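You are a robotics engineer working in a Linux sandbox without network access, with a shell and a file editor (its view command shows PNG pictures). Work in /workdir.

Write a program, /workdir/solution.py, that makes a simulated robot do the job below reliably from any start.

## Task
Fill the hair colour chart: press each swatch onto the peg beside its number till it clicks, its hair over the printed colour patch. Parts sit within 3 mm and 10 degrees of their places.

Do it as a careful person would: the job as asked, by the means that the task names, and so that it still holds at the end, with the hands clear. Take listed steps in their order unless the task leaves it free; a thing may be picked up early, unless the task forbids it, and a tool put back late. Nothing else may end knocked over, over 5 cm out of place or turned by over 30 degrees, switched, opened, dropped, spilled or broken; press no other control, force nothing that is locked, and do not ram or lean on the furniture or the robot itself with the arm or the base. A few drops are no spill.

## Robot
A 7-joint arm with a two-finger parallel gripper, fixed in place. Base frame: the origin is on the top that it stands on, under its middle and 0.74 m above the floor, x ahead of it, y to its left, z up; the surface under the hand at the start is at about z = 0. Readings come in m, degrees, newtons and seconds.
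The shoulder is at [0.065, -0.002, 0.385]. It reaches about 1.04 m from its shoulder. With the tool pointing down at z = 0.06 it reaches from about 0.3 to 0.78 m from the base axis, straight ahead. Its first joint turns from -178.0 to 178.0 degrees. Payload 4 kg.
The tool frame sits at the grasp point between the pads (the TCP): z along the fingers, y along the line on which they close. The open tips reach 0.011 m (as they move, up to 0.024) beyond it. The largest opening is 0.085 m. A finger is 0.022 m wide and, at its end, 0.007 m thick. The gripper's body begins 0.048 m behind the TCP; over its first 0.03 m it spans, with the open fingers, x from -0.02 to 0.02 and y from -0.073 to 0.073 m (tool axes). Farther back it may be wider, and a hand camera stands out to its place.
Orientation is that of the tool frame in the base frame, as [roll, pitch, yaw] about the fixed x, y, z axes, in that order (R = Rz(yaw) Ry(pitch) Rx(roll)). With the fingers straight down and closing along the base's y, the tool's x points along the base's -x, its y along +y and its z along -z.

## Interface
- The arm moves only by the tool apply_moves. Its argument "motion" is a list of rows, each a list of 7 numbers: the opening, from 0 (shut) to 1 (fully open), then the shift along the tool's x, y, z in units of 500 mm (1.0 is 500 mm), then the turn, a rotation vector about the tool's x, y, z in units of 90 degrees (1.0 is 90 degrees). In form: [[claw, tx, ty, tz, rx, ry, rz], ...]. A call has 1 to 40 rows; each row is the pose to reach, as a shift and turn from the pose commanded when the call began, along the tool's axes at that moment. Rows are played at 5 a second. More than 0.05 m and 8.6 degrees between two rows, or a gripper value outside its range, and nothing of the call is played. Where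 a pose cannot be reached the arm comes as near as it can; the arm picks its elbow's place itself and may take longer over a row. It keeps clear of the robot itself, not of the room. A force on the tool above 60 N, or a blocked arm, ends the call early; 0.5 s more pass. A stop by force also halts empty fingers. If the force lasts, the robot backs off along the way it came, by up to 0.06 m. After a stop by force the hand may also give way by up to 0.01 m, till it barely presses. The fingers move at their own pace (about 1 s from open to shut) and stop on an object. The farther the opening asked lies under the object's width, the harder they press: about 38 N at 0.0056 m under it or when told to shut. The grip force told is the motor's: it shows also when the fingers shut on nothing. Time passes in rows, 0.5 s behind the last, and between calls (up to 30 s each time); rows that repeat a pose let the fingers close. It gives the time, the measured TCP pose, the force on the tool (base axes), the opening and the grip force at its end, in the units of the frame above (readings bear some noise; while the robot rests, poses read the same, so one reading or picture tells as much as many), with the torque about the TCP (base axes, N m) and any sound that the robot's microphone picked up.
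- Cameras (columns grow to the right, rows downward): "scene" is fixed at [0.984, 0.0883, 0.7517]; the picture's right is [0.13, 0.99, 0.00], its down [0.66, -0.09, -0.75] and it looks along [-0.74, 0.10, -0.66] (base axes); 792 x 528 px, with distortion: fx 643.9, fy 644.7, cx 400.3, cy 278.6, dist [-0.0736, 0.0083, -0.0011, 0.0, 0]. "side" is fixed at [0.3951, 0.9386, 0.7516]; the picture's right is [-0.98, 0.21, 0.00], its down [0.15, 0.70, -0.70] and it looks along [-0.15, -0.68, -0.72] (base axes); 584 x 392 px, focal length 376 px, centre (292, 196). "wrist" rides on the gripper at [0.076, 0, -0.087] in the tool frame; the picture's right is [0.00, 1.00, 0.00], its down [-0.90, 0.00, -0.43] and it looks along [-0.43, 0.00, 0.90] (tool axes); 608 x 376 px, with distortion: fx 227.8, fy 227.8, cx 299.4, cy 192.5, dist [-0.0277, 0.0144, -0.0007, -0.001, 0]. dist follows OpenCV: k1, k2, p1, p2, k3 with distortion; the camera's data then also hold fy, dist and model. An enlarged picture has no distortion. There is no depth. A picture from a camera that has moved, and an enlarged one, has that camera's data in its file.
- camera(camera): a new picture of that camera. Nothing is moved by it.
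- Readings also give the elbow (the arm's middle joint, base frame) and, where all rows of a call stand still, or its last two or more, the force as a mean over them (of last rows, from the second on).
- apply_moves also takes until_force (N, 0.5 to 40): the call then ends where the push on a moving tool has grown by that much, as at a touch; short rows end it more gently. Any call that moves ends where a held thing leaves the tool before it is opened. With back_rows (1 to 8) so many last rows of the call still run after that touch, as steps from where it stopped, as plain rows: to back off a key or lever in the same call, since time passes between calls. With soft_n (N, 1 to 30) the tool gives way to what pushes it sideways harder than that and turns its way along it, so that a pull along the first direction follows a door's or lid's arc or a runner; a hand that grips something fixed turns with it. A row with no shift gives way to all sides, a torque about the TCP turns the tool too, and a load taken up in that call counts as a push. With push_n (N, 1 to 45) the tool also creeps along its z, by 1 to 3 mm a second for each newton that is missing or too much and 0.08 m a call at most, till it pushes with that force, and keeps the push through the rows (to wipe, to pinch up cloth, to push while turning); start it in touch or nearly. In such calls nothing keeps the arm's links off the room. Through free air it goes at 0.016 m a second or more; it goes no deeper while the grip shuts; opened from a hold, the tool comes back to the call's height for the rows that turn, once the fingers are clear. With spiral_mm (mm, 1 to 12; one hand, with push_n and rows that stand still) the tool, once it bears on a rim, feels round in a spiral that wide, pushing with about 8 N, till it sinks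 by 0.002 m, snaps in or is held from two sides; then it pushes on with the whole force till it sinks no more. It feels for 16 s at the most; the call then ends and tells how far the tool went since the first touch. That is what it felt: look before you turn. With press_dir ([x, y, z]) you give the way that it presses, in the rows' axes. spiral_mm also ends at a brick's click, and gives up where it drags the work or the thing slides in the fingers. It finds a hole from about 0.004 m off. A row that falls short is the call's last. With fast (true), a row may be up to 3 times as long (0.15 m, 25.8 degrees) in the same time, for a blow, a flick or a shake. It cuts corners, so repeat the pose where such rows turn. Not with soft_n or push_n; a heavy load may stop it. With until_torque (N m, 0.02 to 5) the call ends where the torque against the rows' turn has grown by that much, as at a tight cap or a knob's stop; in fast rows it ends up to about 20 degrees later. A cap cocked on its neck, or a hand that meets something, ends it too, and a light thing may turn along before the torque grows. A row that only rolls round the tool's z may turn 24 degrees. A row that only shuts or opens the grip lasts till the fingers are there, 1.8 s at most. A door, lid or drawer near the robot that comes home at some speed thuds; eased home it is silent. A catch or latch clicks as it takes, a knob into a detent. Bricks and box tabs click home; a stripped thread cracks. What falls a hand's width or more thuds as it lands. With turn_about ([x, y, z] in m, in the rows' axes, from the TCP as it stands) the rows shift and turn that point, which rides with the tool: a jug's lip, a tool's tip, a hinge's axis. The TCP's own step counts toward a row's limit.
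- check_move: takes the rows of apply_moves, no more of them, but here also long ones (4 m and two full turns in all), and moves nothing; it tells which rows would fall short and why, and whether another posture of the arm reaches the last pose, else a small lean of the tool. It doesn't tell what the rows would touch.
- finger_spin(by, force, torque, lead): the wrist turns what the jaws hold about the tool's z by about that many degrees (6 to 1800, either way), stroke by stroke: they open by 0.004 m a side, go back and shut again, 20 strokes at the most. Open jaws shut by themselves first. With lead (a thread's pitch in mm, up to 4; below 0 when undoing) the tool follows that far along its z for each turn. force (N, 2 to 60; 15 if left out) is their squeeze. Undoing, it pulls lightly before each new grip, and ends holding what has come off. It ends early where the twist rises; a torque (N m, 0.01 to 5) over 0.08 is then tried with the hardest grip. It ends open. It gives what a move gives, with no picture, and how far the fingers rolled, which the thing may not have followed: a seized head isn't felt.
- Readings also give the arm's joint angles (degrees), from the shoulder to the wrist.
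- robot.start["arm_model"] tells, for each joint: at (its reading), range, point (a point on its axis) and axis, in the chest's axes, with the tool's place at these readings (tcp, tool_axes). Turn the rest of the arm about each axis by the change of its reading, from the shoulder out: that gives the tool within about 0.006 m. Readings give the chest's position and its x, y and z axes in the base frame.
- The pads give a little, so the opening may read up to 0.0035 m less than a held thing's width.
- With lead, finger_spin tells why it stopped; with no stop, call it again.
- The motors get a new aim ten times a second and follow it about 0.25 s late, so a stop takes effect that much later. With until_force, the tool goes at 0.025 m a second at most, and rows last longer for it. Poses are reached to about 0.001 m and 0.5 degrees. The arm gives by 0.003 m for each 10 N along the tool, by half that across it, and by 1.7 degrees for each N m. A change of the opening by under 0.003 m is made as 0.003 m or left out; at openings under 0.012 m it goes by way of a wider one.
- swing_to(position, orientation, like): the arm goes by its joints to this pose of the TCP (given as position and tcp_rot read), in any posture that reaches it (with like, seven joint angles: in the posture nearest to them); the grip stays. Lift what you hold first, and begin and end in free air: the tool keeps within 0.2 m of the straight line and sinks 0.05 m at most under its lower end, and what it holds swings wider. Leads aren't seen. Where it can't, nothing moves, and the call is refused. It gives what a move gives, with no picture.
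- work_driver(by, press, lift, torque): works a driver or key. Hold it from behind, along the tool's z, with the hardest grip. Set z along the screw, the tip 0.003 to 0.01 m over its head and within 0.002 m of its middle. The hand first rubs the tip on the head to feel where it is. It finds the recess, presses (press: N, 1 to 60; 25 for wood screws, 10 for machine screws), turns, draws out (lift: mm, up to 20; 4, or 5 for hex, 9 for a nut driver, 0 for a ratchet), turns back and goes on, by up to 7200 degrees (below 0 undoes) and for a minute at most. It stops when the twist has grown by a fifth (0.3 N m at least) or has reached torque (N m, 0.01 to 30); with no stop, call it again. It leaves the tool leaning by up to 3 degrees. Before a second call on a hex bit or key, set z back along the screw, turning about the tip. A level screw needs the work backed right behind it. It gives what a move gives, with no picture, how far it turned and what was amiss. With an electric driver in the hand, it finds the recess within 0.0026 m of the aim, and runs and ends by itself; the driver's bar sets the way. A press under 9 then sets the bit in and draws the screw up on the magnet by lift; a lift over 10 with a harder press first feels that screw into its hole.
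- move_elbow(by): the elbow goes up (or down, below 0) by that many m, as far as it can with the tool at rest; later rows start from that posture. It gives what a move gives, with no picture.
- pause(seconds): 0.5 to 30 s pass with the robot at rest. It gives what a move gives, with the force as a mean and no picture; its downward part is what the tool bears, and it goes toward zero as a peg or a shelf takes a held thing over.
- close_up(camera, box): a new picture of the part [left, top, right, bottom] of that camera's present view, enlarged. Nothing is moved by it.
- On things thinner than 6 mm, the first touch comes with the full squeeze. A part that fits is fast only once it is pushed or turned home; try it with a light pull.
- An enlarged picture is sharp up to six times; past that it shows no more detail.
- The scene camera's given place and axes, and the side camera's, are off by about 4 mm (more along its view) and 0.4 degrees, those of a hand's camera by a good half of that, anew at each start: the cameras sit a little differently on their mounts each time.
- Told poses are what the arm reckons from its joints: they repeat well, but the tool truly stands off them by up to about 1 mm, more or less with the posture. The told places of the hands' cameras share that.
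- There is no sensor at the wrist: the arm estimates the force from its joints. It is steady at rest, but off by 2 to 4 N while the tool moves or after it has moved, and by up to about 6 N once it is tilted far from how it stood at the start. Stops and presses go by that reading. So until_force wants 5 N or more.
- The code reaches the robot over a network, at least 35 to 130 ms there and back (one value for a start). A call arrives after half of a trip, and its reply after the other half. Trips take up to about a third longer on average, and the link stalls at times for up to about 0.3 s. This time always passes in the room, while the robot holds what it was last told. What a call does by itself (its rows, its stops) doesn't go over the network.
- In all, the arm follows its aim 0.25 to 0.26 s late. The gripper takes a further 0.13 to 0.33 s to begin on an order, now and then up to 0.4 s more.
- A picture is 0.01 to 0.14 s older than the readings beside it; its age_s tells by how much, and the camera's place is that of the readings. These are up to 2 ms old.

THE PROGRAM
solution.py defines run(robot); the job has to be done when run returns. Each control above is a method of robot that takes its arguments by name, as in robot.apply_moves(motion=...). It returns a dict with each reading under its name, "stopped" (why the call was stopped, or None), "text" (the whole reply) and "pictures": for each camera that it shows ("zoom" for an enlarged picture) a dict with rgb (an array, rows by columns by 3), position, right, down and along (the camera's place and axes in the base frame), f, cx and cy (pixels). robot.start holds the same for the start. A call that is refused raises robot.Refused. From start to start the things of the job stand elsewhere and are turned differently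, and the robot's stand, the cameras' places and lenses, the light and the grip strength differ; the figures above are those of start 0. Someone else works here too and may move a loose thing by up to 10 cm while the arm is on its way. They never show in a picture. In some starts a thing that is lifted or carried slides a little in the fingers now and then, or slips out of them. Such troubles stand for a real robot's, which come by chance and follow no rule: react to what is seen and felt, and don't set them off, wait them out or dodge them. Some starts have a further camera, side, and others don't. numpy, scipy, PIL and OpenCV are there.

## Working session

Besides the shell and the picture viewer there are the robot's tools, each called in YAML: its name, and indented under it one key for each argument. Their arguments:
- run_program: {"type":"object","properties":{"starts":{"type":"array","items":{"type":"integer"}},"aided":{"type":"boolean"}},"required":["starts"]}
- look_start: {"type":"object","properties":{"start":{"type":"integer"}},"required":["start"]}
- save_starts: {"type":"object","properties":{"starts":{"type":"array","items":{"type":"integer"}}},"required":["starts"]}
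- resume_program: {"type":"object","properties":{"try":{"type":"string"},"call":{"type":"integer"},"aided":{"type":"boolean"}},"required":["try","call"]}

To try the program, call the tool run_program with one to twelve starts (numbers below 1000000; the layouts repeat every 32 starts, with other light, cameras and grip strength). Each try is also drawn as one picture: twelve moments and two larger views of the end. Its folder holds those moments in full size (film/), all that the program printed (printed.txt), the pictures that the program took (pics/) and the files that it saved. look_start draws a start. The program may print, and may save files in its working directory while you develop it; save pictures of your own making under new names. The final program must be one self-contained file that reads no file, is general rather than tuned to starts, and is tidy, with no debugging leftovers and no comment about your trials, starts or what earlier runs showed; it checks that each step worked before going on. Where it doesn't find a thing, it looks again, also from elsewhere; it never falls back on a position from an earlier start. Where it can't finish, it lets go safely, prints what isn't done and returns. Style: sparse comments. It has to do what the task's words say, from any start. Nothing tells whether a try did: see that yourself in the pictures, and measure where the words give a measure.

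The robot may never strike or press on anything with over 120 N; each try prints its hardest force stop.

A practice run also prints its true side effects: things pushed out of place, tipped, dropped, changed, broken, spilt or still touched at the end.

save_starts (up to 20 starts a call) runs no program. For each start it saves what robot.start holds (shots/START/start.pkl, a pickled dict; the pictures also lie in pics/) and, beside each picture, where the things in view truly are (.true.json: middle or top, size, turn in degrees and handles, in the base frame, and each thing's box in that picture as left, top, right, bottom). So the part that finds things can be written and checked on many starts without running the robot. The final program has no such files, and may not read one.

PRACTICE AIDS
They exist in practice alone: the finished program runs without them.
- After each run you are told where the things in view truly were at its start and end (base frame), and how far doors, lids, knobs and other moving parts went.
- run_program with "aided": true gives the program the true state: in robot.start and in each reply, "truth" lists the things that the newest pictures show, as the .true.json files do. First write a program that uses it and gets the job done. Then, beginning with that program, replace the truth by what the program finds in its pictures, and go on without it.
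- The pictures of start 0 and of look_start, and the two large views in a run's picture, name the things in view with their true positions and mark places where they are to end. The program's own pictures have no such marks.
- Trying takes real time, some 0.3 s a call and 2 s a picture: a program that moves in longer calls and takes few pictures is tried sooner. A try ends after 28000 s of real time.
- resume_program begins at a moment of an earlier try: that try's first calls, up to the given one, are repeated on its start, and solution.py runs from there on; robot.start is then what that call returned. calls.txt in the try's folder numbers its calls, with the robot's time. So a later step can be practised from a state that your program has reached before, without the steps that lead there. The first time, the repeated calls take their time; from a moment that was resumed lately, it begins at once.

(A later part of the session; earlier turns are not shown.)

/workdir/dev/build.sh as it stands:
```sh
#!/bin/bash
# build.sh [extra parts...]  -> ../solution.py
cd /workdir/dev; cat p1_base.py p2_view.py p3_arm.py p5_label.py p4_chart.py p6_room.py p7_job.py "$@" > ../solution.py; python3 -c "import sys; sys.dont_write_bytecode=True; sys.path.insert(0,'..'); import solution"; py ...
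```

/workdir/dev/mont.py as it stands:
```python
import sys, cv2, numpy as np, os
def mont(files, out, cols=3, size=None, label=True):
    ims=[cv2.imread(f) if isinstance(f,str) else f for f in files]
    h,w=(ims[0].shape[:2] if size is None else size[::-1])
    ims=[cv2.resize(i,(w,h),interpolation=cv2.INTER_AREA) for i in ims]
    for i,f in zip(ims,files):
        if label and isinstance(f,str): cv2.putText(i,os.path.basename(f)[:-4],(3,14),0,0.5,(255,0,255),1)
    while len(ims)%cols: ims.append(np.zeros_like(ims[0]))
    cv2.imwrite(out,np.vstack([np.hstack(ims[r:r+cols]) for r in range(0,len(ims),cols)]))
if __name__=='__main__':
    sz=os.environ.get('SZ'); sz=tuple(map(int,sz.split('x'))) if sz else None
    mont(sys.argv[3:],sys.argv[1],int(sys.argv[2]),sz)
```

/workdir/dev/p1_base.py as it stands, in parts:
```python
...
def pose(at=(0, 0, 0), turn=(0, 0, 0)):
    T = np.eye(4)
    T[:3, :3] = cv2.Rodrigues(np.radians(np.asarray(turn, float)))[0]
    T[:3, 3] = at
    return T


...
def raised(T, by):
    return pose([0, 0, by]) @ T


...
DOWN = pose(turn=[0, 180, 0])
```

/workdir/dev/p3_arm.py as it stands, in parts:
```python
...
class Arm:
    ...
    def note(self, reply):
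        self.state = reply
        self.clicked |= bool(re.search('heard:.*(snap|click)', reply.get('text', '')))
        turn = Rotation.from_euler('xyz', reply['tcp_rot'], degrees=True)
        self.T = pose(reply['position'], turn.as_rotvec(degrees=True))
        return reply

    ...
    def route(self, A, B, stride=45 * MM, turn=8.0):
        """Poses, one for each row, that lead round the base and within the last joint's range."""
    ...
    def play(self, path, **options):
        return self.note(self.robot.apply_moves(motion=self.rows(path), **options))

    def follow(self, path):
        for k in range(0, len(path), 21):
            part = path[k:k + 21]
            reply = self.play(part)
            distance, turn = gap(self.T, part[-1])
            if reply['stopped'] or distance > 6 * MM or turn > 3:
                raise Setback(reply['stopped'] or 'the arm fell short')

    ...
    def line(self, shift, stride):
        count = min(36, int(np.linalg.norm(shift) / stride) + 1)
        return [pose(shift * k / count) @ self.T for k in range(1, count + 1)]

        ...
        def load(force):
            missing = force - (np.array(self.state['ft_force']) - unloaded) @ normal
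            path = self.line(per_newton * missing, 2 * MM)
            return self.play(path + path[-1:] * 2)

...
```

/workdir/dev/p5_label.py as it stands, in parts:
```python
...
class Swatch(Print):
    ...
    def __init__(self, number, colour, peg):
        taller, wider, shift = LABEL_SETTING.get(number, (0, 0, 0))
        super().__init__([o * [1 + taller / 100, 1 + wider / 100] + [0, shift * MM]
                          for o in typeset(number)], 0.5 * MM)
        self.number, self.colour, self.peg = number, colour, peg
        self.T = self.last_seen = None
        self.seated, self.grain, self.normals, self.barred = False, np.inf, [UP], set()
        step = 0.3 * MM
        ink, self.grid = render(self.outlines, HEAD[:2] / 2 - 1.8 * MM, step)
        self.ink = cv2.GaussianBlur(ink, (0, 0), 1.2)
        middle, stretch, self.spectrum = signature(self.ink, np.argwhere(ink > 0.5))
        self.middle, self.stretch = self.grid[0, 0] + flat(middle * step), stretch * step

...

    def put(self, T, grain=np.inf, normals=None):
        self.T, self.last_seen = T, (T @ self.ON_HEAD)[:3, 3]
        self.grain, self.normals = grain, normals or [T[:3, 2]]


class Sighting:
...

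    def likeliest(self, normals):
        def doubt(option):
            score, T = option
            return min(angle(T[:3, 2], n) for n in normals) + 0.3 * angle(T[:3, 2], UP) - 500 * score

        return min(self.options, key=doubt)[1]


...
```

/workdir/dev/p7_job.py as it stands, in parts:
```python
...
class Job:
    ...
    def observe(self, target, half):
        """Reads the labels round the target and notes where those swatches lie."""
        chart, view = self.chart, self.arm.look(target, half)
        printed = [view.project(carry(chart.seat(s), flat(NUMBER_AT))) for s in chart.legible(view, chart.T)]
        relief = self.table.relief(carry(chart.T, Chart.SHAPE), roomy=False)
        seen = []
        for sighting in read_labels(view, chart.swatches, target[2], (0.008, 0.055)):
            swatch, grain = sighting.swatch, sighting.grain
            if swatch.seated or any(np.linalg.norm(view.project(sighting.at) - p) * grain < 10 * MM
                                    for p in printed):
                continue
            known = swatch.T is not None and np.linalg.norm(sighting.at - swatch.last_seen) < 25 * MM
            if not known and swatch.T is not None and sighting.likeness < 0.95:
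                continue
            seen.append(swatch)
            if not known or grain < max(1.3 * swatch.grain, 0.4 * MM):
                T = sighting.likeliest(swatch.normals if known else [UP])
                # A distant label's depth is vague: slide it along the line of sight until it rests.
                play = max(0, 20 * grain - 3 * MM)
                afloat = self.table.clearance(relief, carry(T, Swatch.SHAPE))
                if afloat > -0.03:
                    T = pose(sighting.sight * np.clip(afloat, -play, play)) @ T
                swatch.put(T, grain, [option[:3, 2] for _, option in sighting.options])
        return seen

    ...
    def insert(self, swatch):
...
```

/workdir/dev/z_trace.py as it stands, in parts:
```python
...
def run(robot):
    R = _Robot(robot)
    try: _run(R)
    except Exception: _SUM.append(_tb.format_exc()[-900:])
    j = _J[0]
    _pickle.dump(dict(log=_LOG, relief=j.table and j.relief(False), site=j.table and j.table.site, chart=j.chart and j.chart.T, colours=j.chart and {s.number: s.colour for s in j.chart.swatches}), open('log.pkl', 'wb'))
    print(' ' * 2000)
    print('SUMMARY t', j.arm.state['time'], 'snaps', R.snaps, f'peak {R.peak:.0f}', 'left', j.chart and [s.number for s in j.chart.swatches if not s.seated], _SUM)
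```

run_program:
  starts: [0]

```text
start 0: the program ran to its end; ended at 47 s after 42 calls; force stops 0; side effects: none; picture: runs/008_start0/film.png
truly, at the start (base frame, m): black hair swatch middle [0.415, -0.071, 0.016], turned -99.0 degrees; chestnut hair swatch middle [0.386, 0.004, 0.016], turned 90.0 degrees; ash hair swatch middle [0.386, 0.514, 0.016], turned 85.0 degrees; golden hair swatch middle [0.456, 0.041, 0.011], turned 168.0 degrees; blonde hair swatch middle [0.321, 0.629, 0.016], turned -139.0 degrees; cherry hair swatch middle [0.363, 0.462, 0.016], turned 45.0 degrees; copper hair swatch middle [0.247, 0.506, 0.015], turned -38.0 degrees; honey hair swatch middle [0.301, -0.01, 0.016], turned -79.0 degrees; slate hair swatch middle [0.229, -0.056, 0.012], turned -96.0 degrees; silver hair swatch middle [0.296, 0.57, 0.016], turned 82.0 degrees; rose hair swatch middle [0.283, -0.123, 0.016], turned -147.0 degrees; violet hair swatch middle [0.296, 0.059, 0.016], turned 88.0 degrees; navy hair swatch middle [0.386, 0.573, 0.016], turned 95.0 degrees; lagoon hair swatch middle [0.358, -0.054, 0.016], turned 5.0 degrees; moss hair swatch middle [0.253, 0.637, 0.016], turned -169.0 degrees; hair colour chart middle [0.345, 0.26, 0.019], turned 90.0 degrees
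truly, at the end (base frame, m): black hair swatch middle [0.415, -0.071, 0.016], turned -99.0 degrees; chestnut hair swatch middle [0.386, 0.004, 0.016], turned 90.0 degrees; ash hair swatch middle [0.386, 0.514, 0.016], turned 85.0 degrees; golden hair swatch middle [0.456, 0.041, 0.011], turned 168.0 degrees; blonde hair swatch middle [0.321, 0.629, 0.016], turned -139.0 degrees; cherry hair swatch middle [0.363, 0.462, 0.016], turned 45.0 degrees; copper hair swatch middle [0.247, 0.506, 0.015], turned -38.0 degrees; honey hair swatch middle [0.301, -0.01, 0.016], turned -79.0 degrees; slate hair swatch middle [0.229, -0.056, 0.012], turned -96.0 degrees; silver hair swatch middle [0.296, 0.57, 0.016], turned 82.0 degrees; rose hair swatch middle [0.283, -0.123, 0.016], turned -147.0 degrees; violet hair swatch middle [0.296, 0.059, 0.016], turned 88.0 degrees; navy hair swatch middle [0.386, 0.573, 0.016], turned 95.0 degrees; lagoon hair swatch middle [0.358, -0.054, 0.016], turned 5.0 degrees; moss hair swatch middle [0.253, 0.637, 0.016], turned -169.0 degrees; guest towel middle [0.564, 0.84, 0.021], its own corners [[0.608, 0.792, 0.003], [0.549, 0.854, 0.006], [0.485, 0.94, 0.006], [0.512, 0.734, 0.005]], 35% lying open
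                                                                                                                                                                                                                                                                                                                                                                                                                                                                                                                                                                                                                                                                                                                                                                                                                                                                                                                                                                                                                                                                                                                                                                                                                                                                                                                                                                                                                                                                                                                
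SUMMARY t 46.2 snaps 0 peak 3 left ['1', '4', '7', '8', '10', '26', '34', '39', '45', '48', '52', '57', '63', '71', '75'] ['^^^^^^^^^^^^^^^^^^^^^^^^^^^^\n  File "solution.py", line 607, in read_labels\n    T, _ = fit_pose([view], [swatch], T, [6 * MM] * 3 + [15] * 3,\n           ~~~~~~~~^^^^^^^^^^^^^^^^^^^^^^^^^^^^^^^^^^^^^^^^^^^^^^\n                    np.array([1.4, 1.1, 1.1]) * MM)\n                    ^^^^^^^^^^^^^^^^^^^^^^^^^^^^^^^\n  File "solution.py", line 267, in fit_pose\n    x, hits = fit(views, prints, place, spread, reaches)\n              ~~~^^^^^^^^^^^^^^^^^^^^^^^^^^^^^^^^^^^^^^^\n  File "solution.py", line 239, in fit\n    edges = [p.edges(v, T, reach) for v, p, T in zip(views, prints, place(x[:n] * spread))]\n             ~~~~~~~^^^^^^^^^^^^^\n  File "solution.py", line 213, in edges\n    pixels = view.pixels(at[:, None] + out[:, None] * steps[:, None])\n                         ~~~~~~~~~~~~^~~~~~~~~~~~~~~~~~~~~~~~~~~~~~~\nValueError: operands could not be broadcast together with shapes (209,1,3) (2,25,3) \n']
```

```bash
cd /workdir/dev; sed -i 's/self.seated, self.grain, self.normals, self.barred/self.seated, self.grain, self.facings, self.barred/; s/def put(self, T, grain=np.inf, normals=None)/def put(self, T, grain=np.inf, facings=None)/; s/self.grain, self.normals = grain, normals or/self.grain, self.facings = grain, facings or/; s/def likeliest(self, normals)/def likeliest(self, facings)/; s/for n in normals) + 0.3/for n in facings) + 0.3/' p5_label.py; sed -i 's/swatch.normals if known/swatch.facings if known/' p7_job.py; sed -i "s/print(' ' \* 2000)/print('\\\\n' * 2000)/" z_trace.py; ./build.sh z_trace.py; grep -v 'look *->' ../runs/008_start0/printed.txt | cut -c1-250 | head -30
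```

```text
1389 ../solution.py
   0.0  find_chart 
   0.0   learn_chart 
   9.3       move [253.2 263.8 239.2] [-0.1, -1.2, -1.6] 0.0852 stopped in row 17: the arm was blocked (arm near the robot's body); the commanded pose is now the measured one
Looking for the chart again: stopped in row 17: the arm was blocked (arm near the robot's body); the commanded pose is now the measured one
  17.7   learn_chart 
  36.8   learn_chart  -> [345.2 259.5  22.4] tilt0.0 yaw0.0 mount [-1.6  3.2 -2. ] [-0.1 -0.1 -0. ] ['1', '4', '7', '8', '10', '26', '34', '39', '45', '48', '52', '57', '63', '71', '75']
  36.8  survey 
  43.5   observe  -> h0.115 7 34 63 26 48
                                                                                                                                                                                                                                                          
SUMMARY t 46.2 snaps 0 peak 3 left ['1', '4', '7', '8', '10', '26', '34', '39', '45', '48', '52', '57', '63', '71', '75'] ['^^^^^^^^^^^^^^^^^^^^^^^^^^^^\n  File "solution.py", line 607, in read_labels\n    T, _ = fit_pose([view], [swatch], T, [6 * MM
```

run_program:
  starts: [0]

```text
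start 0: the program ran to its end; ended at 858 s after 635 calls; force stops 0; side effects: none; picture: runs/009_start0/film.png
truly, at the start (base frame, m): black hair swatch middle [0.415, -0.071, 0.016], turned -99.0 degrees; chestnut hair swatch middle [0.386, 0.004, 0.016], turned 90.0 degrees; ash hair swatch middle [0.386, 0.514, 0.016], turned 85.0 degrees; golden hair swatch middle [0.456, 0.041, 0.011], turned 168.0 degrees; blonde hair swatch middle [0.321, 0.629, 0.016], turned -139.0 degrees; cherry hair swatch middle [0.363, 0.462, 0.016], turned 45.0 degrees; copper hair swatch middle [0.247, 0.506, 0.015], turned -38.0 degrees; honey hair swatch middle [0.301, -0.01, 0.016], turned -79.0 degrees; slate hair swatch middle [0.229, -0.056, 0.012], turned -96.0 degrees; silver hair swatch middle [0.296, 0.57, 0.016], turned 82.0 degrees; rose hair swatch middle [0.283, -0.123, 0.016], turned -147.0 degrees; violet hair swatch middle [0.296, 0.059, 0.016], turned 88.0 degrees; navy hair swatch middle [0.386, 0.573, 0.016], turned 95.0 degrees; lagoon hair swatch middle [0.358, -0.054, 0.016], turned 5.0 degrees; moss hair swatch middle [0.253, 0.637, 0.016], turned -169.0 degrees; hair colour chart middle [0.345, 0.26, 0.019], turned 90.0 degrees
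truly, at the end (base frame, m): black hair swatch middle [0.293, 0.128, 0.03], turned 90.0 degrees; chestnut hair swatch middle [0.293, 0.188, 0.03], turned 90.0 degrees; ash hair swatch middle [0.293, 0.248, 0.03], turned 90.0 degrees; golden hair swatch middle [0.293, 0.308, 0.03], turned 90.0 degrees; blonde hair swatch middle [0.293, 0.368, 0.03], turned 90.0 degrees; cherry hair swatch middle [0.351, 0.128, 0.03], turned 90.0 degrees; copper hair swatch middle [0.351, 0.188, 0.03], turned 90.0 degrees; honey hair swatch middle [0.351, 0.248, 0.03], turned 90.0 degrees; slate hair swatch middle [0.351, 0.308, 0.03], turned 90.0 degrees; silver hair swatch middle [0.351, 0.368, 0.03], turned 90.0 degrees; rose hair swatch middle [0.409, 0.128, 0.03], turned 90.0 degrees; violet hair swatch middle [0.409, 0.188, 0.03], turned 90.0 degrees; navy hair swatch middle [0.409, 0.248, 0.03], turned 90.0 degrees; lagoon hair swatch middle [0.409, 0.308, 0.03], turned 90.0 degrees; moss hair swatch middle [0.409, 0.368, 0.03], turned 90.0 degrees; hair colour chart middle [0.346, 0.261, 0.019], turned 90.0 degrees
.5    look  -> #115
 854.5    track  -> True [346.  261.1  22.2] tilt0.1 yaw-0.5 legible 14
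 856.4   look  -> #116
 856.4   track  -> True [346.9 260.9  22.4] tilt0.1 yaw-0.5 legible 9
 858.4   look  -> #117
 858.4   track  -> True [346.  260.8  22. ] tilt0.1 yaw-0.6 legible 11
All swatches are on their pegs.

















































































































































































































































































































































































































































































































































































































































































































































































































































































































































































































































































































































































































































































































































































































































































































































































































































































































































































































































































































































































































































































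SUMMARY t 858.4 snaps 15 peak 49 left [] ['1@105: it could not be lined up with its peg', '1 laid', '1@171: it could not be lined up with its peg', '1 laid', '75@809: the arm fell short']
```

```bash
cd /workdir; grep -v '^ *$' runs/009_start0/printed.txt | cut -c1-190 | awk '/look  ->/{printf "%s ", $NF; next}1' | sed -n 1,75p
```

```text
   0.0  find_chart 
#0    0.0   learn_chart 
#1 #2 #3 #4 #5 #6 #7 #8   19.2   learn_chart  -> [345.2 259.9  22.2] tilt0.0 yaw-0.5 mount [-1.   3.2 -2.1] [-0.1 -0.4  0.4] ['1', '4', '7', '8', '10', '26', '34', '39', '45', '48', '52', '57', '63', '71', '75']
  19.2  survey 
#9 #10   24.1   observe  -> h0.115 45 39 4 1 71 57 8
#11 #12   26.9   observe  -> h0.115 45 52 1 71
#13 #14   31.1   observe  -> h0.115 4 1 52 45 39 71 57
#15 #16   37.5   observe  -> h0.115 48 7 34 63 26
#17 #18   40.4   observe  -> h0.115 48 75 10 63
#19 #20   44.5   observe  -> h0.115 7 48 10 75 63 34 26
  44.5  fit_swatch 1
  44.5   pick 1
  51.2    approach 1 -> (1, 8, 0, 0) cost 11 hold [ 2.9  0.  28.8] joints [ -9.  39.   3. 134.  21.  -4. -20.]
#21   51.2    observe  -> h0.055 1 [430.6 -73.    8.8] tilt3.2 yaw170.2
#22   51.2    observe  -> h0.022 1 [431.6 -73.3  10.3] tilt5.6 yaw170.2
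  53.1    approach 1 -> (1, 8, 0, 0) cost 5 hold [ 2.6  0.  26.8] joints [ -8.  40.   5. 137.  20. -10. -19.]
  57.7    settle  -> [ 1.1  0.2 -0.2] 0.3deg F[-0.8, 0.9, -2.7] w 0.0309
  61.8    feel  -> [425.7 -72.2  36.2] F[-0.5, 2.0, 0.3] None
  63.1    grip  -> 0.024 F[-0.5, 1.9, 0.5]
  64.5   insert 1
#23   71.5    track  -> False [345.2 259.9  22.2] tilt0.0 yaw-0.5 legible 0
  71.5    check_chart 
#24   78.4     track  -> True [345.2 259.7  22.1] tilt0.0 yaw-0.5 legible 14
#25   84.9    track  -> False [345.2 259.7  22.1] tilt0.0 yaw-0.5 legible 0
  84.9    check_chart 
#26   91.8     track  -> True [345.  259.9  22.1] tilt0.0 yaw-0.5 legible 14
#27   98.3    track  -> False [345.  259.9  22.1] tilt0.0 yaw-0.5 legible 0
  98.3    check_chart 
#28  105.2     track  -> True [345.4 259.9  22.3] tilt0.0 yaw-0.5 legible 14
Swatch 1: it could not be lined up with its peg
 105.2  recover 
 106.0   grip  -> 0.024 F[0.0, -0.9, -2.1]
 106.0   set_down 1
 115.9    feel  -> [163.6 406.6  28.3] F[0.4, 0.1, -0.3] stopped in row 14: the force on the tool changed by as much as was asked; the commanded pose now lies on the row's line, as far along
 117.1    grip  -> 0.0327 F[0.4, 0.1, -0.8]
 118.4   set_down 1 -> [160.8 406.7   1.5] tilt0.3 yaw-0.6
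 118.4  fit_swatch 1
 118.4   elbow [ 61.  50. -12. 109.   4.  24. 106.] [0.1643, 0.4063, 0.0582] 121.2
 121.2   pick 1
 123.7    approach 1 -> (1, 0, 0, 0) cost 0 hold [ 0.  0. 27.] joints [ 74.  44.  -3. 112.   5.  24.  99.]
#29  123.7    observe  -> h0.055 1 [162.3 406.5  -0.2] tilt1.1 yaw-0.5
#30  123.7    observe  -> h0.022 1 [160.2 406.4   2.3] tilt4.8 yaw-0.6
 125.9    approach 1 -> (1, 0, 0, 0) cost 0 hold [ 0.  0. 27.] joints [ 66.  45.  -8. 110.   3.  26. 104.]
 127.1    settle  -> [ 0.1 -0.2 -0.4] 0.1deg F[-1.2, 0.4, 1.1] w 0.03
 131.2    feel  -> [161.9 406.4  29.7] F[-0.3, 0.4, -1.1] None
 132.6    grip  -> 0.024 F[0.5, 1.0, -1.1]
 133.9   insert 1
#31  137.1    track  -> False [345.4 259.9  22.3] tilt0.0 yaw-0.5 legible 0
 137.1    check_chart 
#32  144.0     track  -> True [345.1 260.   22.1] tilt0.0 yaw-0.5 legible 14
#33  150.6    track  -> False [345.1 260.   22.1] tilt0.0 yaw-0.5 legible 0
 150.6    check_chart 
#34  157.5     track  -> True [345.3 259.9  22.2] tilt0.0 yaw-0.5 legible 14
#35  164.0    track  -> False [345.3 259.9  22.2] tilt0.0 yaw-0.5 legible 0
 164.0    check_chart 
#36  170.9     track  -> True [345.3 260.2  22.1] tilt0.0 yaw-0.5 legible 14
Swatch 1: it could not be lined up with its peg
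 170.9  recover 
 171.8   grip  -> 0.024 F[-1.1, 0.2, -1.0]
 171.8   set_down 1
 181.7    feel  -> [162.1 406.3  29.6] F[-0.2, -0.6, 0.6] stopped in row 14: the force on the tool changed by as much as was asked; the commanded pose now lies on the row's line, as far alon
 182.8    grip  -> 0.0327 F[-0.1, -0.5, 0.2]
 184.1   set_down 1 -> [162.1 406.2   2.6] tilt0.2 yaw-0.4
 184.1  fit_swatch 4
 184.1   pick 4
 191.2    approach 4 -> (1, 0, 180, 0) cost 0 hold [ 0.  0. 27.] joints [  9.  39.  15. 132. -50.  16.  51.]
#37  191.2    observe  -> h0.055 39 4 71
#38  191.2    observe  -> h0.022 4 [370.1   4.3   8.9] tilt3.6 yaw-0.6
 193.4    approach 4 -> (1, 0, 180, 0) cost 0 hold [ 0.  0. 27.] joints [ 17.  41.  24. 129. -46.  23.  45.]
 194.5    settle  -> [-0.1  0.1  0.7] 0.1deg F[-0.3, 0.4, -2.7] w 0.03
 198.7    feel  -> [371.4   3.7  36.3] F[0.0, 0.5, -0.2] None
 199.8    grip  -> 0.024 F[0.0, 0.4, -0.1]
 201.1   insert 4
#39  203.8    track  -> True [345.8 259.5  22.4] tilt0.0 yaw-0.5 legible 6
#40  203.8    measure_hold 4 -> [-0.7 -0.4 27.2] z [-0.6 -0. ] y 0.8 w 0.024
```

View /workdir/runs/009_start0/film.png

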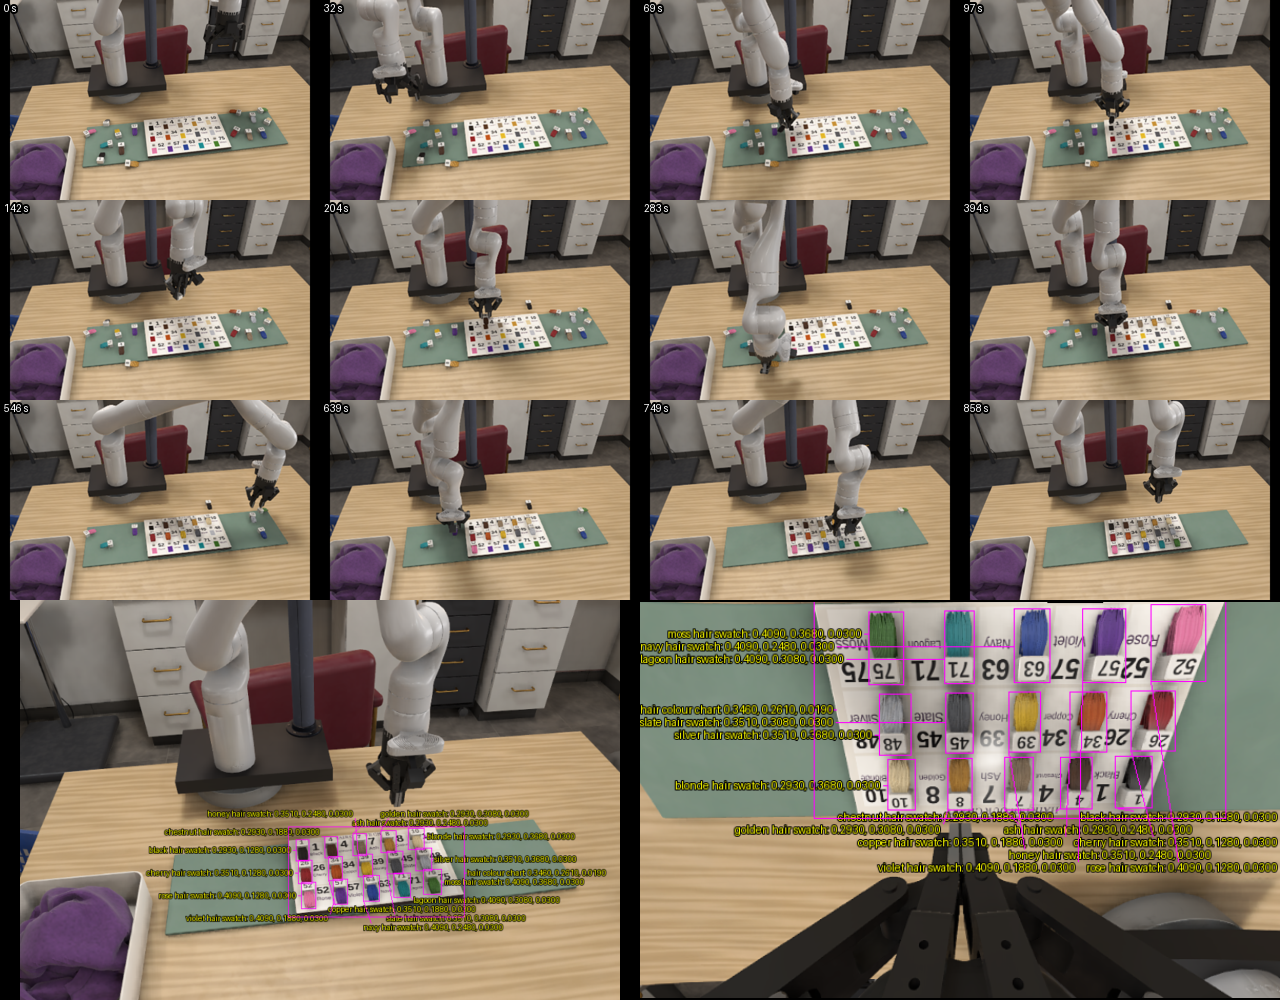

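```bash
cd /workdir; cat > dev/lv.py <<'E'
import sys,pickle,cv2,os
sys.path.insert(0,'/workdir/dev')
from mont import mont
ims=[]
for a in sys.argv[2:]:
    if not a.isdigit(): L=pickle.load(open(f'/workdir/runs/{a}/log.pkl','rb'))['log']; continue
    n,p=L[int(a)]; i=p['rgb'][:,:,::-1].copy(); cv2.putText(i,f'{a} t{n}',(3,14),0,0.5,(255,0,255),1); ims.append(i)
sz=os.environ.get('SZ'); sz=tuple(map(int,sz.split('x'))) if sz else None
mont(ims,'/workdir/v/m.png',int(sys.argv[1]),sz)
E
cat > dev/pl.sh <<'E'
#!/bin/bash
# pl.sh run t0 t1
grep -v '^ *$' /workdir/runs/$1/printed.txt | sed 's/stopped in row \([0-9]*\): the force on the tool changed.*/TOUCH \1/; s/; the commanded pose.*//; s/  */ /g' | cut -c1-${W:-170} | awk -v a=$2 -v b=$3 '{if($1+0>0)t=$1+0} t>=a&&t<=b{ if(/look ->/){printf "%s ", $NF; next}; print}'
E
chmod +x dev/pl.sh
SZ=486x302 python3 dev/lv.py 3 009_start0 23 31 39 40 37 38; dev/pl.sh 009_start0 203 270;  dev/pl.sh 009_start0 790 812
```

```text
#39  203.8 track -> True [345.8 259.5 22.4] tilt0.0 yaw-0.5 legible 6
#40  203.8 measure_hold 4 -> [-0.7 -0.4 27.2] z [-0.6 -0. ] y 0.8 w 0.024
 208.8 settle -> [-0.6 0.4 0.8] 0.2deg F[1.3, -0.7, -2.8] w 0.024
 212.3 feel -> [275.2 186.8 50.7] F[2.4, -0.8, -0.9] TOUCH 14
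 212.3 on_peg 4 -> True [-0.3 0.1 1.2] [ 0.1 -0. -0.1]
 212.3 move [275.3 186.9 50.5] [1.3, -1.8, 19.6] 0.024 
 214.0 move [275.1 187. 50.7] [2.2, -1.3, 2.3] 0.024 
#41  215.7 measure_hold 4 -> [-0.6 -0.4 27.2] z [-0.6 -0. ] y 0.7 w 0.024
 215.7 on_peg 4 -> True [-0.2 0.3 1.5] [ 0.1 -0.1 0. ]
 216.8 grip -> 0.0327 F[2.7, -1.1, 0.1]
 218.1 on_peg 4 -> True [-0.2 0.3 1.5] [ 0.1 -0.1 0. ]
 218.1 press_home 4
 219.5 grip -> 0.0 F[0.7, -0.3, -2.3]
 222.3 feel -> [276.3 186.5 63.3] F[1.5, 1.5, 0.6] TOUCH 6
 222.3 move [276.3 186.7 62.8] [0.7, -0.5, 28.0] 0.0 
 224.2 move [276.4 186.5 62. ] [1.1, -1.9, 38.3] 0.0 heard: snap
 225.8 move [276.6 186.6 62.2] [0.9, 0.5, 4.4] 0.0 
 229.3 fit_swatch 7
 229.3 pick 7
 232.8 approach 7 -> (1, 0, 180, 0) cost 0 hold [ 0. 0. 27.] joints [ 72. 64. 36. 67. -42. 64. -37.]
#42  232.8 observe -> h0.055 7 26 63
#43  232.8 observe -> h0.022 7 [369.2 516.4 7.3] tilt4.7 yaw-5.9
 235.2 approach 7 -> (1, 0, 180, 0) cost 4 hold [ 4. 0. 27.] joints [ 72. 64. 36. 68. -42. 63. -37.]
 236.4 settle -> [0.1 0.2 0.5] 0.3deg F[0.4, -1.3, -0.5] w 0.0309
 240.5 feel -> [375.3 515.7 33. ] F[0.1, -0.3, -0.6] None
 241.9 grip -> 0.024 F[0.1, -0.2, -0.4]
 243.2 insert 7
#44  246.2 track -> True [345.3 259.5 22.2] tilt0.0 yaw-0.5 legible 7
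#45  246.2 measure_hold 7 -> [ 3.4 -0.3 24.8] z [-0.9 -0. ] y 0.7 w 0.024
 250.3 settle -> [-0.2 0.1 0.7] 0.3deg F[0.9, -0.4, -1.6] w 0.024
 253.8 feel -> [279.7 246.8 48.2] F[-0.9, -1.2, -0.2] TOUCH 14
 253.8 on_peg 7 -> True [ 0.1 -0. 1.2] [-0.1 0. 0.3]
 253.8 move [279.7 247.1 48. ] [-1.8, -2.5, 19.4] 0.024 
 255.6 move [279.7 247.2 48.2] [-0.9, -1.2, 5.6] 0.024 
#46  257.1 measure_hold 7 -> [ 3.5 -0.3 25. ] z [-0.9 -0. ] y 0.7 w 0.024
 257.1 on_peg 7 -> True [-0.2 0.5 1.3] [0.1 0.1 0.2]
 258.8 grip -> 0.0327 F[-0.1, 0.0, -1.6]
 260.1 on_peg 7 -> True [-0.2 0.5 1.3] [0.1 0.1 0.2]
 260.1 press_home 7
 261.5 grip -> 0.0 F[0.7, 0.6, -0.9]
 265.1 feel -> [276.5 247.7 63.2] F[-0.4, 1.6, 0.3] TOUCH 6
 265.1 move [276.5 247.8 62.8] [-2.2, 0.4, 27.5] 0.0 
 267.3 move [276.1 247.5 62.1] [-1.9, -2.0, 36.6] 0.0 heard: snap
 268.9 move [276.2 247.6 62.2] [0.3, -0.3, 8.9] 0.0 
 791.1 feel -> [393.1 368.1 50.7] F[-0.6, 1.9, 1.4] TOUCH 14
 791.1 on_peg 75 -> True [0. 0.5 1.3] [0.1 0. 0.1]
 791.1 move [393.3 368.2 50.5] [-3.6, -1.7, 15.6] 0.024 
 792.8 move [393.3 368.2 50.6] [-1.9, 0.3, 7.4] 0.024 
#109  794.4 measure_hold 75 -> [ 0. -0.3 27.3] z [-0.6 0. ] y -0.6 w 0.024
 794.4 on_peg 75 -> True [0.1 0.3 1.6] [ 0.1 -0. -0. ]
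 796.1 grip -> 0.0333 F[-0.5, 2.0, 0.8]
 797.4 on_peg 75 -> True [0.1 0.3 1.6] [ 0.1 -0. -0. ]
 797.4 press_home 75
 798.8 grip -> 0.0 F[-0.7, 0.6, -2.9]
 801.9 feel -> [393.2 368.1 63.3] F[-0.3, 1.1, 1.2] TOUCH 7
 801.9 move [393.3 368.4 63.1] [-3.1, -3.7, 20.3] 0.0 
 803.8 move [393.2 368.4 62. ] [-5.8, -7.4, 30.8] 0.0 heard: snap
 805.5 move [393.3 368.5 62. ] [-2.8, -2.4, 12.6] 0.0 
Swatch 75: the arm fell short
 808.6 recover 
 808.6 fit_swatch 1
 808.6 elbow [ 56. 51. 13. 96. -17. 34. -34.] [0.3928, 0.3682, 0.0759] 809.8
 809.8 pick 1
```

View /workdir/v/m.png

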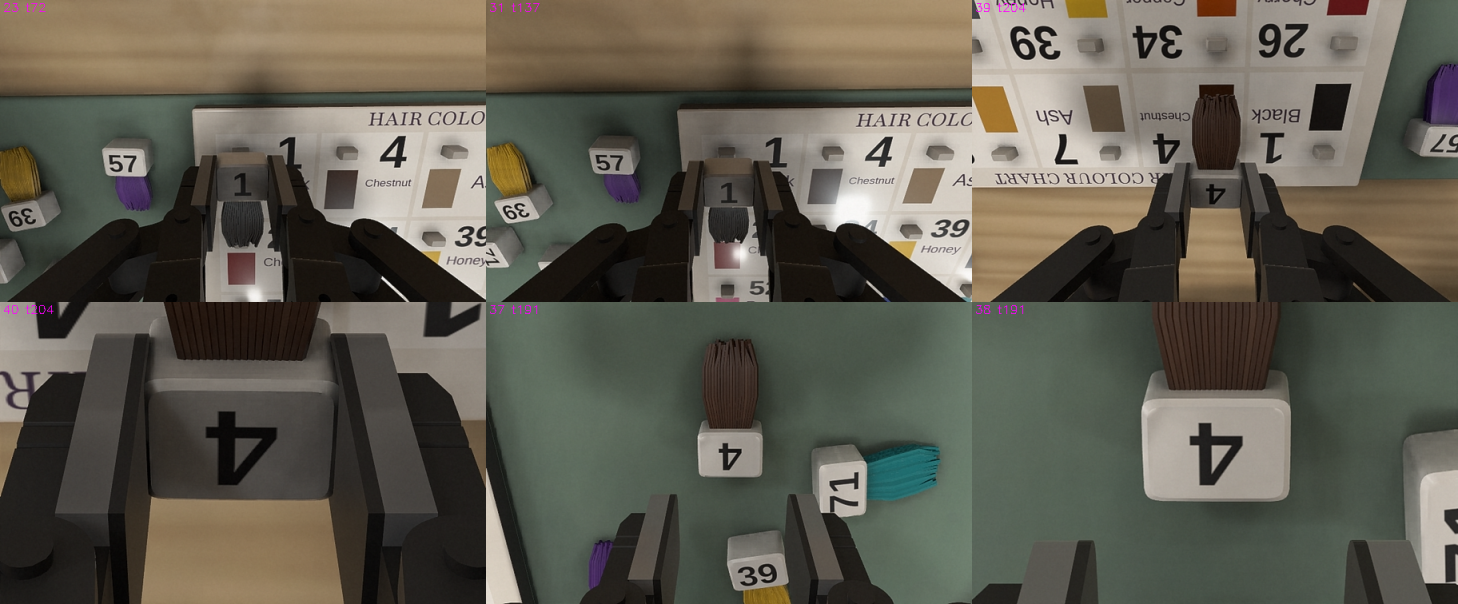

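```bash
cd /workdir; dev/pl.sh 009_start0 0 900 | grep -E 'snap|CHECK|FAILED|False|fit_swatch|elbow' | sed -n '8,80p' | cut -c1-150; dev/pl.sh 009_start0 0 900 | grep -A1 'feel' | grep on_peg
```

```text
#33  150.6 track -> False [345.1 260. 22.1] tilt0.0 yaw-0.5 legible 0
#35  164.0 track -> False [345.3 259.9 22.2] tilt0.0 yaw-0.5 legible 0
 184.1 fit_swatch 4
 224.2 move [276.4 186.5 62. ] [1.1, -1.9, 38.3] 0.0 heard: snap
 229.3 fit_swatch 7
 267.3 move [276.1 247.5 62.1] [-1.9, -2.0, 36.6] 0.0 heard: snap
 272.2 fit_swatch 8
 300.4 move [275.6 310.1 51. ] [-4.0, -2.6, 17.2] 0.0249 heard: snap
 307.0 fit_swatch 10
 307.0 elbow [ 67. 46. 14. 113. -14. 30. -44.] [0.2761, 0.3103, 0.0783] 308.8
 348.4 move [276.4 366.7 61.9] [-2.7, -5.6, 19.5] 0.0 heard: snap
 353.2 fit_swatch 26
 392.3 move [334.3 127.5 62.1] [0.6, -2.2, 26.2] 0.0 heard: snap
 397.3 fit_swatch 34
 436.1 move [334.4 186.8 61.9] [-3.2, -2.3, 25.3] 0.0 heard: snap
 441.3 fit_swatch 39
 441.3 elbow [ 21. 43. -18. 128. 52. 16. 94.] [0.3342, 0.1866, 0.0808] 442.5
 486.6 move [335.3 246.4 61.9] [-2.7, -4.6, 34.5] 0.0 heard: snap
 491.4 fit_swatch 45
 536.4 move [334.9 307.3 61.8] [-4.8, -5.3, 34.1] 0.0 heard: snap
 541.4 fit_swatch 48
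 573.7 move [334.8 366.9 61.8] [-6.3, -7.8, 32.5] 0.0 heard: snap
 578.8 fit_swatch 52
 578.8 elbow [ 44. 49. -14. 104. 23. 29. 106.] [0.3352, 0.367, 0.0767] 580.0
 620.4 move [392.9 127.3 62.2] [-1.0, -2.6, 21.2] 0.0 heard: snap
 625.4 fit_swatch 57
 664.7 move [392.5 187.3 61.7] [-6.1, -4.0, 38.7] 0.0 heard: snap
 669.5 fit_swatch 63
 669.5 elbow [ 39. 44. 14. 120. -30. 19. -1.] [0.3927, 0.1873, 0.0782] 670.8
 709.7 move [392.7 248.6 62. ] [-7.3, -6.2, 48.2] 0.0 heard: snap
 714.9 fit_swatch 71
 756.0 move [393.1 308.3 61.7] [-7.5, -5.3, 34.0] 0.0 heard: snap
 761.0 fit_swatch 75
 803.8 move [393.2 368.4 62. ] [-5.8, -7.4, 30.8] 0.0 heard: snap
 808.6 fit_swatch 1
 808.6 elbow [ 56. 51. 13. 96. -17. 34. -34.] [0.3928, 0.3682, 0.0759] 809.8
 847.4 move [277.8 127.2 61.6] [-1.4, -0.5, 38.7] 0.0 heard: snap
SUMMARY t 858.4 snaps 15 peak 49 left [] ['1@105: it could not be lined up with its peg', '1 laid', '1@171: it could not be lined up with its peg', '1
 212.3 on_peg 4 -> True [-0.3 0.1 1.2] [ 0.1 -0. -0.1]
 253.8 on_peg 7 -> True [ 0.1 -0. 1.2] [-0.1 0. 0.3]
 300.4 on_peg 8 -> True [-0.2 0. 0.9] [-0.2 0. 0.1]
 337.4 on_peg 10 -> True [-0.2 -0.1 1.7] [-0.1 -0.1 0. ]
 381.6 on_peg 26 -> True [-0.4 0.3 1.3] [ 0. -0.1 -0. ]
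 425.5 on_peg 34 -> True [-0.4 -0.1 1.8] [0.1 0.2 0.2]
 473.1 on_peg 39 -> True [-0.2 -0. 1.3] [ 0.2 -0.1 -0. ]
 522.8 on_peg 45 -> True [-0.2 0. 1.2] [0.1 0.1 0.1]
 561.4 on_peg 48 -> True [0.1 0.1 1. ] [-0.1 0. 0.1]
 610.1 on_peg 52 -> True [0. 0.2 1.2] [0.3 0. 0.2]
 651.2 on_peg 57 -> True [ 0.2 -0.2 1.7] [ 0. -0.1 -0.3]
 695.1 on_peg 63 -> True [-0.2 -0. 1.5] [ 0.3 0. -0.3]
 743.1 on_peg 71 -> True [-0.1 0.2 1.6] [-0.1 -0.1 -0. ]
 791.1 on_peg 75 -> True [0. 0.5 1.3] [0.1 0. 0.1]
 834.6 on_peg 1 -> True [0.7 0.5 2.3] [ 0. 0. -0.2]
```

```bash
cd /workdir/dev; cat > x_settle.py <<'E'
def run(robot):
    np.set_printoptions(suppress=True, precision=1, linewidth=200)
    arm = Arm(robot); print(robot.start['arm_model']['range'])
    e = lambda T: str((arm.T - T)[:3, 3] * 1000)
    for at, h in (([0.28, 0.2, 0.11], 180), ([0.39, 0.37, 0.11], 0), ([0.42, -0.05, 0.11], 170)):
        T = pose(at, [0, 0, h]) @ DOWN
        arm.follow(arm.route(arm.T, T) + [T]); o = [e(T)]
        for k in range(3): arm.note(robot.pause(seconds=0.5)); o.append(e(T))
        print('move+pause', *o, np.round(arm.state['joint angles'])); o = []
        for k in range(2): arm.play([arm.T]); o.append(e(T))
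        print('null', *o, np.round(arm.state['joint angles'])); o = []
        T = raised(T, -0.015)
        arm.play(arm.line((T - arm.T)[:3, 3], 0.005)); o.append(e(T))
        arm.note(robot.pause(seconds=0.5)); o.append(e(T))
        for k in range(3): arm.play([T]); o.append(e(T))
        print('down,pause,corr', *o, np.round(arm.state['joint angles'])); o = []
        T = raised(T, -0.010)
        arm.play(arm.line((T - arm.T)[:3, 3], 0.005)); o.append(e(T))
        for k in range(4):
            T = raised(T, -0.002); arm.play(arm.line((T - arm.T)[:3, 3] * [0.7, 0.7, 1], 0.0011)); o.append(e(T))
        print('creep', *o, np.round(arm.state['joint angles']))
E
./build.sh x_settle.py
```

```text
1337 ../solution.py
```

run_program:
  starts: [0]
  aided: true

```text
start 0: the program ran to its end; ended at 61 s after 51 calls; force stops 0; side effects: none; picture: runs/010_start0/film.png
truly, at the start (base frame, m): black hair swatch middle [0.415, -0.071, 0.016], turned -99.0 degrees; chestnut hair swatch middle [0.386, 0.004, 0.016], turned 90.0 degrees; ash hair swatch middle [0.386, 0.514, 0.016], turned 85.0 degrees; golden hair swatch middle [0.456, 0.041, 0.011], turned 168.0 degrees; blonde hair swatch middle [0.321, 0.629, 0.016], turned -139.0 degrees; cherry hair swatch middle [0.363, 0.462, 0.016], turned 45.0 degrees; copper hair swatch middle [0.247, 0.506, 0.015], turned -38.0 degrees; honey hair swatch middle [0.301, -0.01, 0.016], turned -79.0 degrees; slate hair swatch middle [0.229, -0.056, 0.012], turned -96.0 degrees; silver hair swatch middle [0.296, 0.57, 0.016], turned 82.0 degrees; rose hair swatch middle [0.283, -0.123, 0.016], turned -147.0 degrees; violet hair swatch middle [0.296, 0.059, 0.016], turned 88.0 degrees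; navy hair swatch middle [0.386, 0.573, 0.016], turned 95.0 degrees; lagoon hair swatch middle [0.358, -0.054, 0.016], turned 5.0 degrees; moss hair swatch middle [0.253, 0.637, 0.016], turned -169.0 degrees; hair colour chart middle [0.345, 0.26, 0.019], turned 90.0 degrees
truly, at the end (base frame, m): black hair swatch middle [0.415, -0.071, 0.016], turned -99.0 degrees; chestnut hair swatch middle [0.386, 0.004, 0.016], turned 90.0 degrees; ash hair swatch middle [0.386, 0.514, 0.016], turned 85.0 degrees; golden hair swatch middle [0.456, 0.041, 0.011], turned 168.0 degrees; blonde hair swatch middle [0.321, 0.629, 0.016], turned -139.0 degrees; cherry hair swatch middle [0.363, 0.462, 0.016], turned 45.0 degrees; copper hair swatch middle [0.247, 0.506, 0.015], turned -38.0 degrees; honey hair swatch middle [0.301, -0.01, 0.016], turned -79.0 degrees; slate hair swatch middle [0.229, -0.056, 0.012], turned -96.0 degrees; silver hair swatch middle [0.296, 0.57, 0.016], turned 82.0 degrees; rose hair swatch middle [0.283, -0.123, 0.016], turned -147.0 degrees; violet hair swatch middle [0.296, 0.059, 0.016], turned 88.0 degrees; navy hair swatch middle [0.386, 0.573, 0.016], turned 95.0 degrees; lagoon hair swatch middle [0.358, -0.054, 0.016], turned 5.0 degrees; moss hair swatch middle [0.253, 0.637, 0.016], turned -169.0 degrees; staff t-shirt middle [0.494, -0.289, 0.05], its own corners (two of the hem, then the upper outer ends) [[0.451, -0.388, 0.006], [0.469, -0.356, 0.005], [0.534, -0.386, 0.035], [0.519, -0.385, 0.008]], the middle of its top edge [0.515, -0.23, 0.082], 12% lying open
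[[-175.0, 175.0], [-126.0, 126.0], [-175.0, 175.0], [2.0, 145.0], [-175.0, 175.0], [-117.0, 117.0], [-175.0, 175.0]]
move+pause [-0.5 -0.4  0.2] [-0.4  0.   0.4] [-0.4  0.   0.4] [-0.4  0.   0.4] [ 57.  36.  20. 135. -48.  15.   6.]
null [-0.4  0.   0.4] [-0.4  0.   0.4] [ 57.  36.  20. 135. -48.  15.   6.]
down,pause,corr [ 0.5 -0.4 -0.3] [ 0.4 -0.2  0. ] [-0.5  0.  -0.2] [ 0.7  1.  -0.1] [-0.7 -0.5 -0.3] [ 53.  38.  14. 136. -50.  11.   8.]
creep [0.4 0.5 0.3] [0.3 0.  0. ] [ 0.2  0.  -0.5] [ 0.  -0.2  0.7] [ 0.  -0.4  0.3] [ 48.  41.   7. 135. -53.   6.  10.]
move+pause [-0.5  0.1 -0.2] [-0.5  0.   0. ] [-0.5  0.   0. ] [-0.5  0.   0. ] [ 39.  48. -16.  96.  19.  38. 116.]
null [-0.5  0.   0. ] [-0.5  0.   0. ] [ 39.  48. -16.  96.  19.  38. 116.]
down,pause,corr [-0.4 -0.1 -0.2] [-0.2  0.1  0.3] [-0.2  0.1  0.3] [ 0.9 -0.2 -0.8] [-0.2  0.1  0.7] [ 39.  50. -15.  96.  19.  37. 115.]
creep [ 0.4  0.2 -0.3] [ 0.1 -0.9 -0.5] [-0.6  0.7  0.2] [ 0.3 -0.8  0.1] [-0.1  0.2 -0.6] [ 39.  52. -14.  96.  20.  35. 115.]
move+pause [0.5 0.1 0.9] [0.6 0.2 0.7] [0.7 0.2 0.8] [0.6 0.2 0.8] [  9.  40.  24. 123. -38.  25.  35.]
null [0.7 0.2 0.8] [0.7 0.2 0.8] [  9.  40.  24. 123. -38.  25.  35.]
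down,pause,corr [-0.2  0.  -0.4] [0.  0.1 0. ] [-0.1  0.1 -0.1] [-0.1  0.1 -0.1] [-0.5 -0.7 -0.3] [  6.  41.  20. 124. -40.  21.  37.]
creep [ 0.4  0.1 -0.1] [ 0.2 -0.1 -0.1] [ 0.3 -0.2  0. ] [-0.3  0.3  0.5] [ 0.5  0.6 -0.5] [  4.  44.  17. 124. -42.  18.  38.]
```

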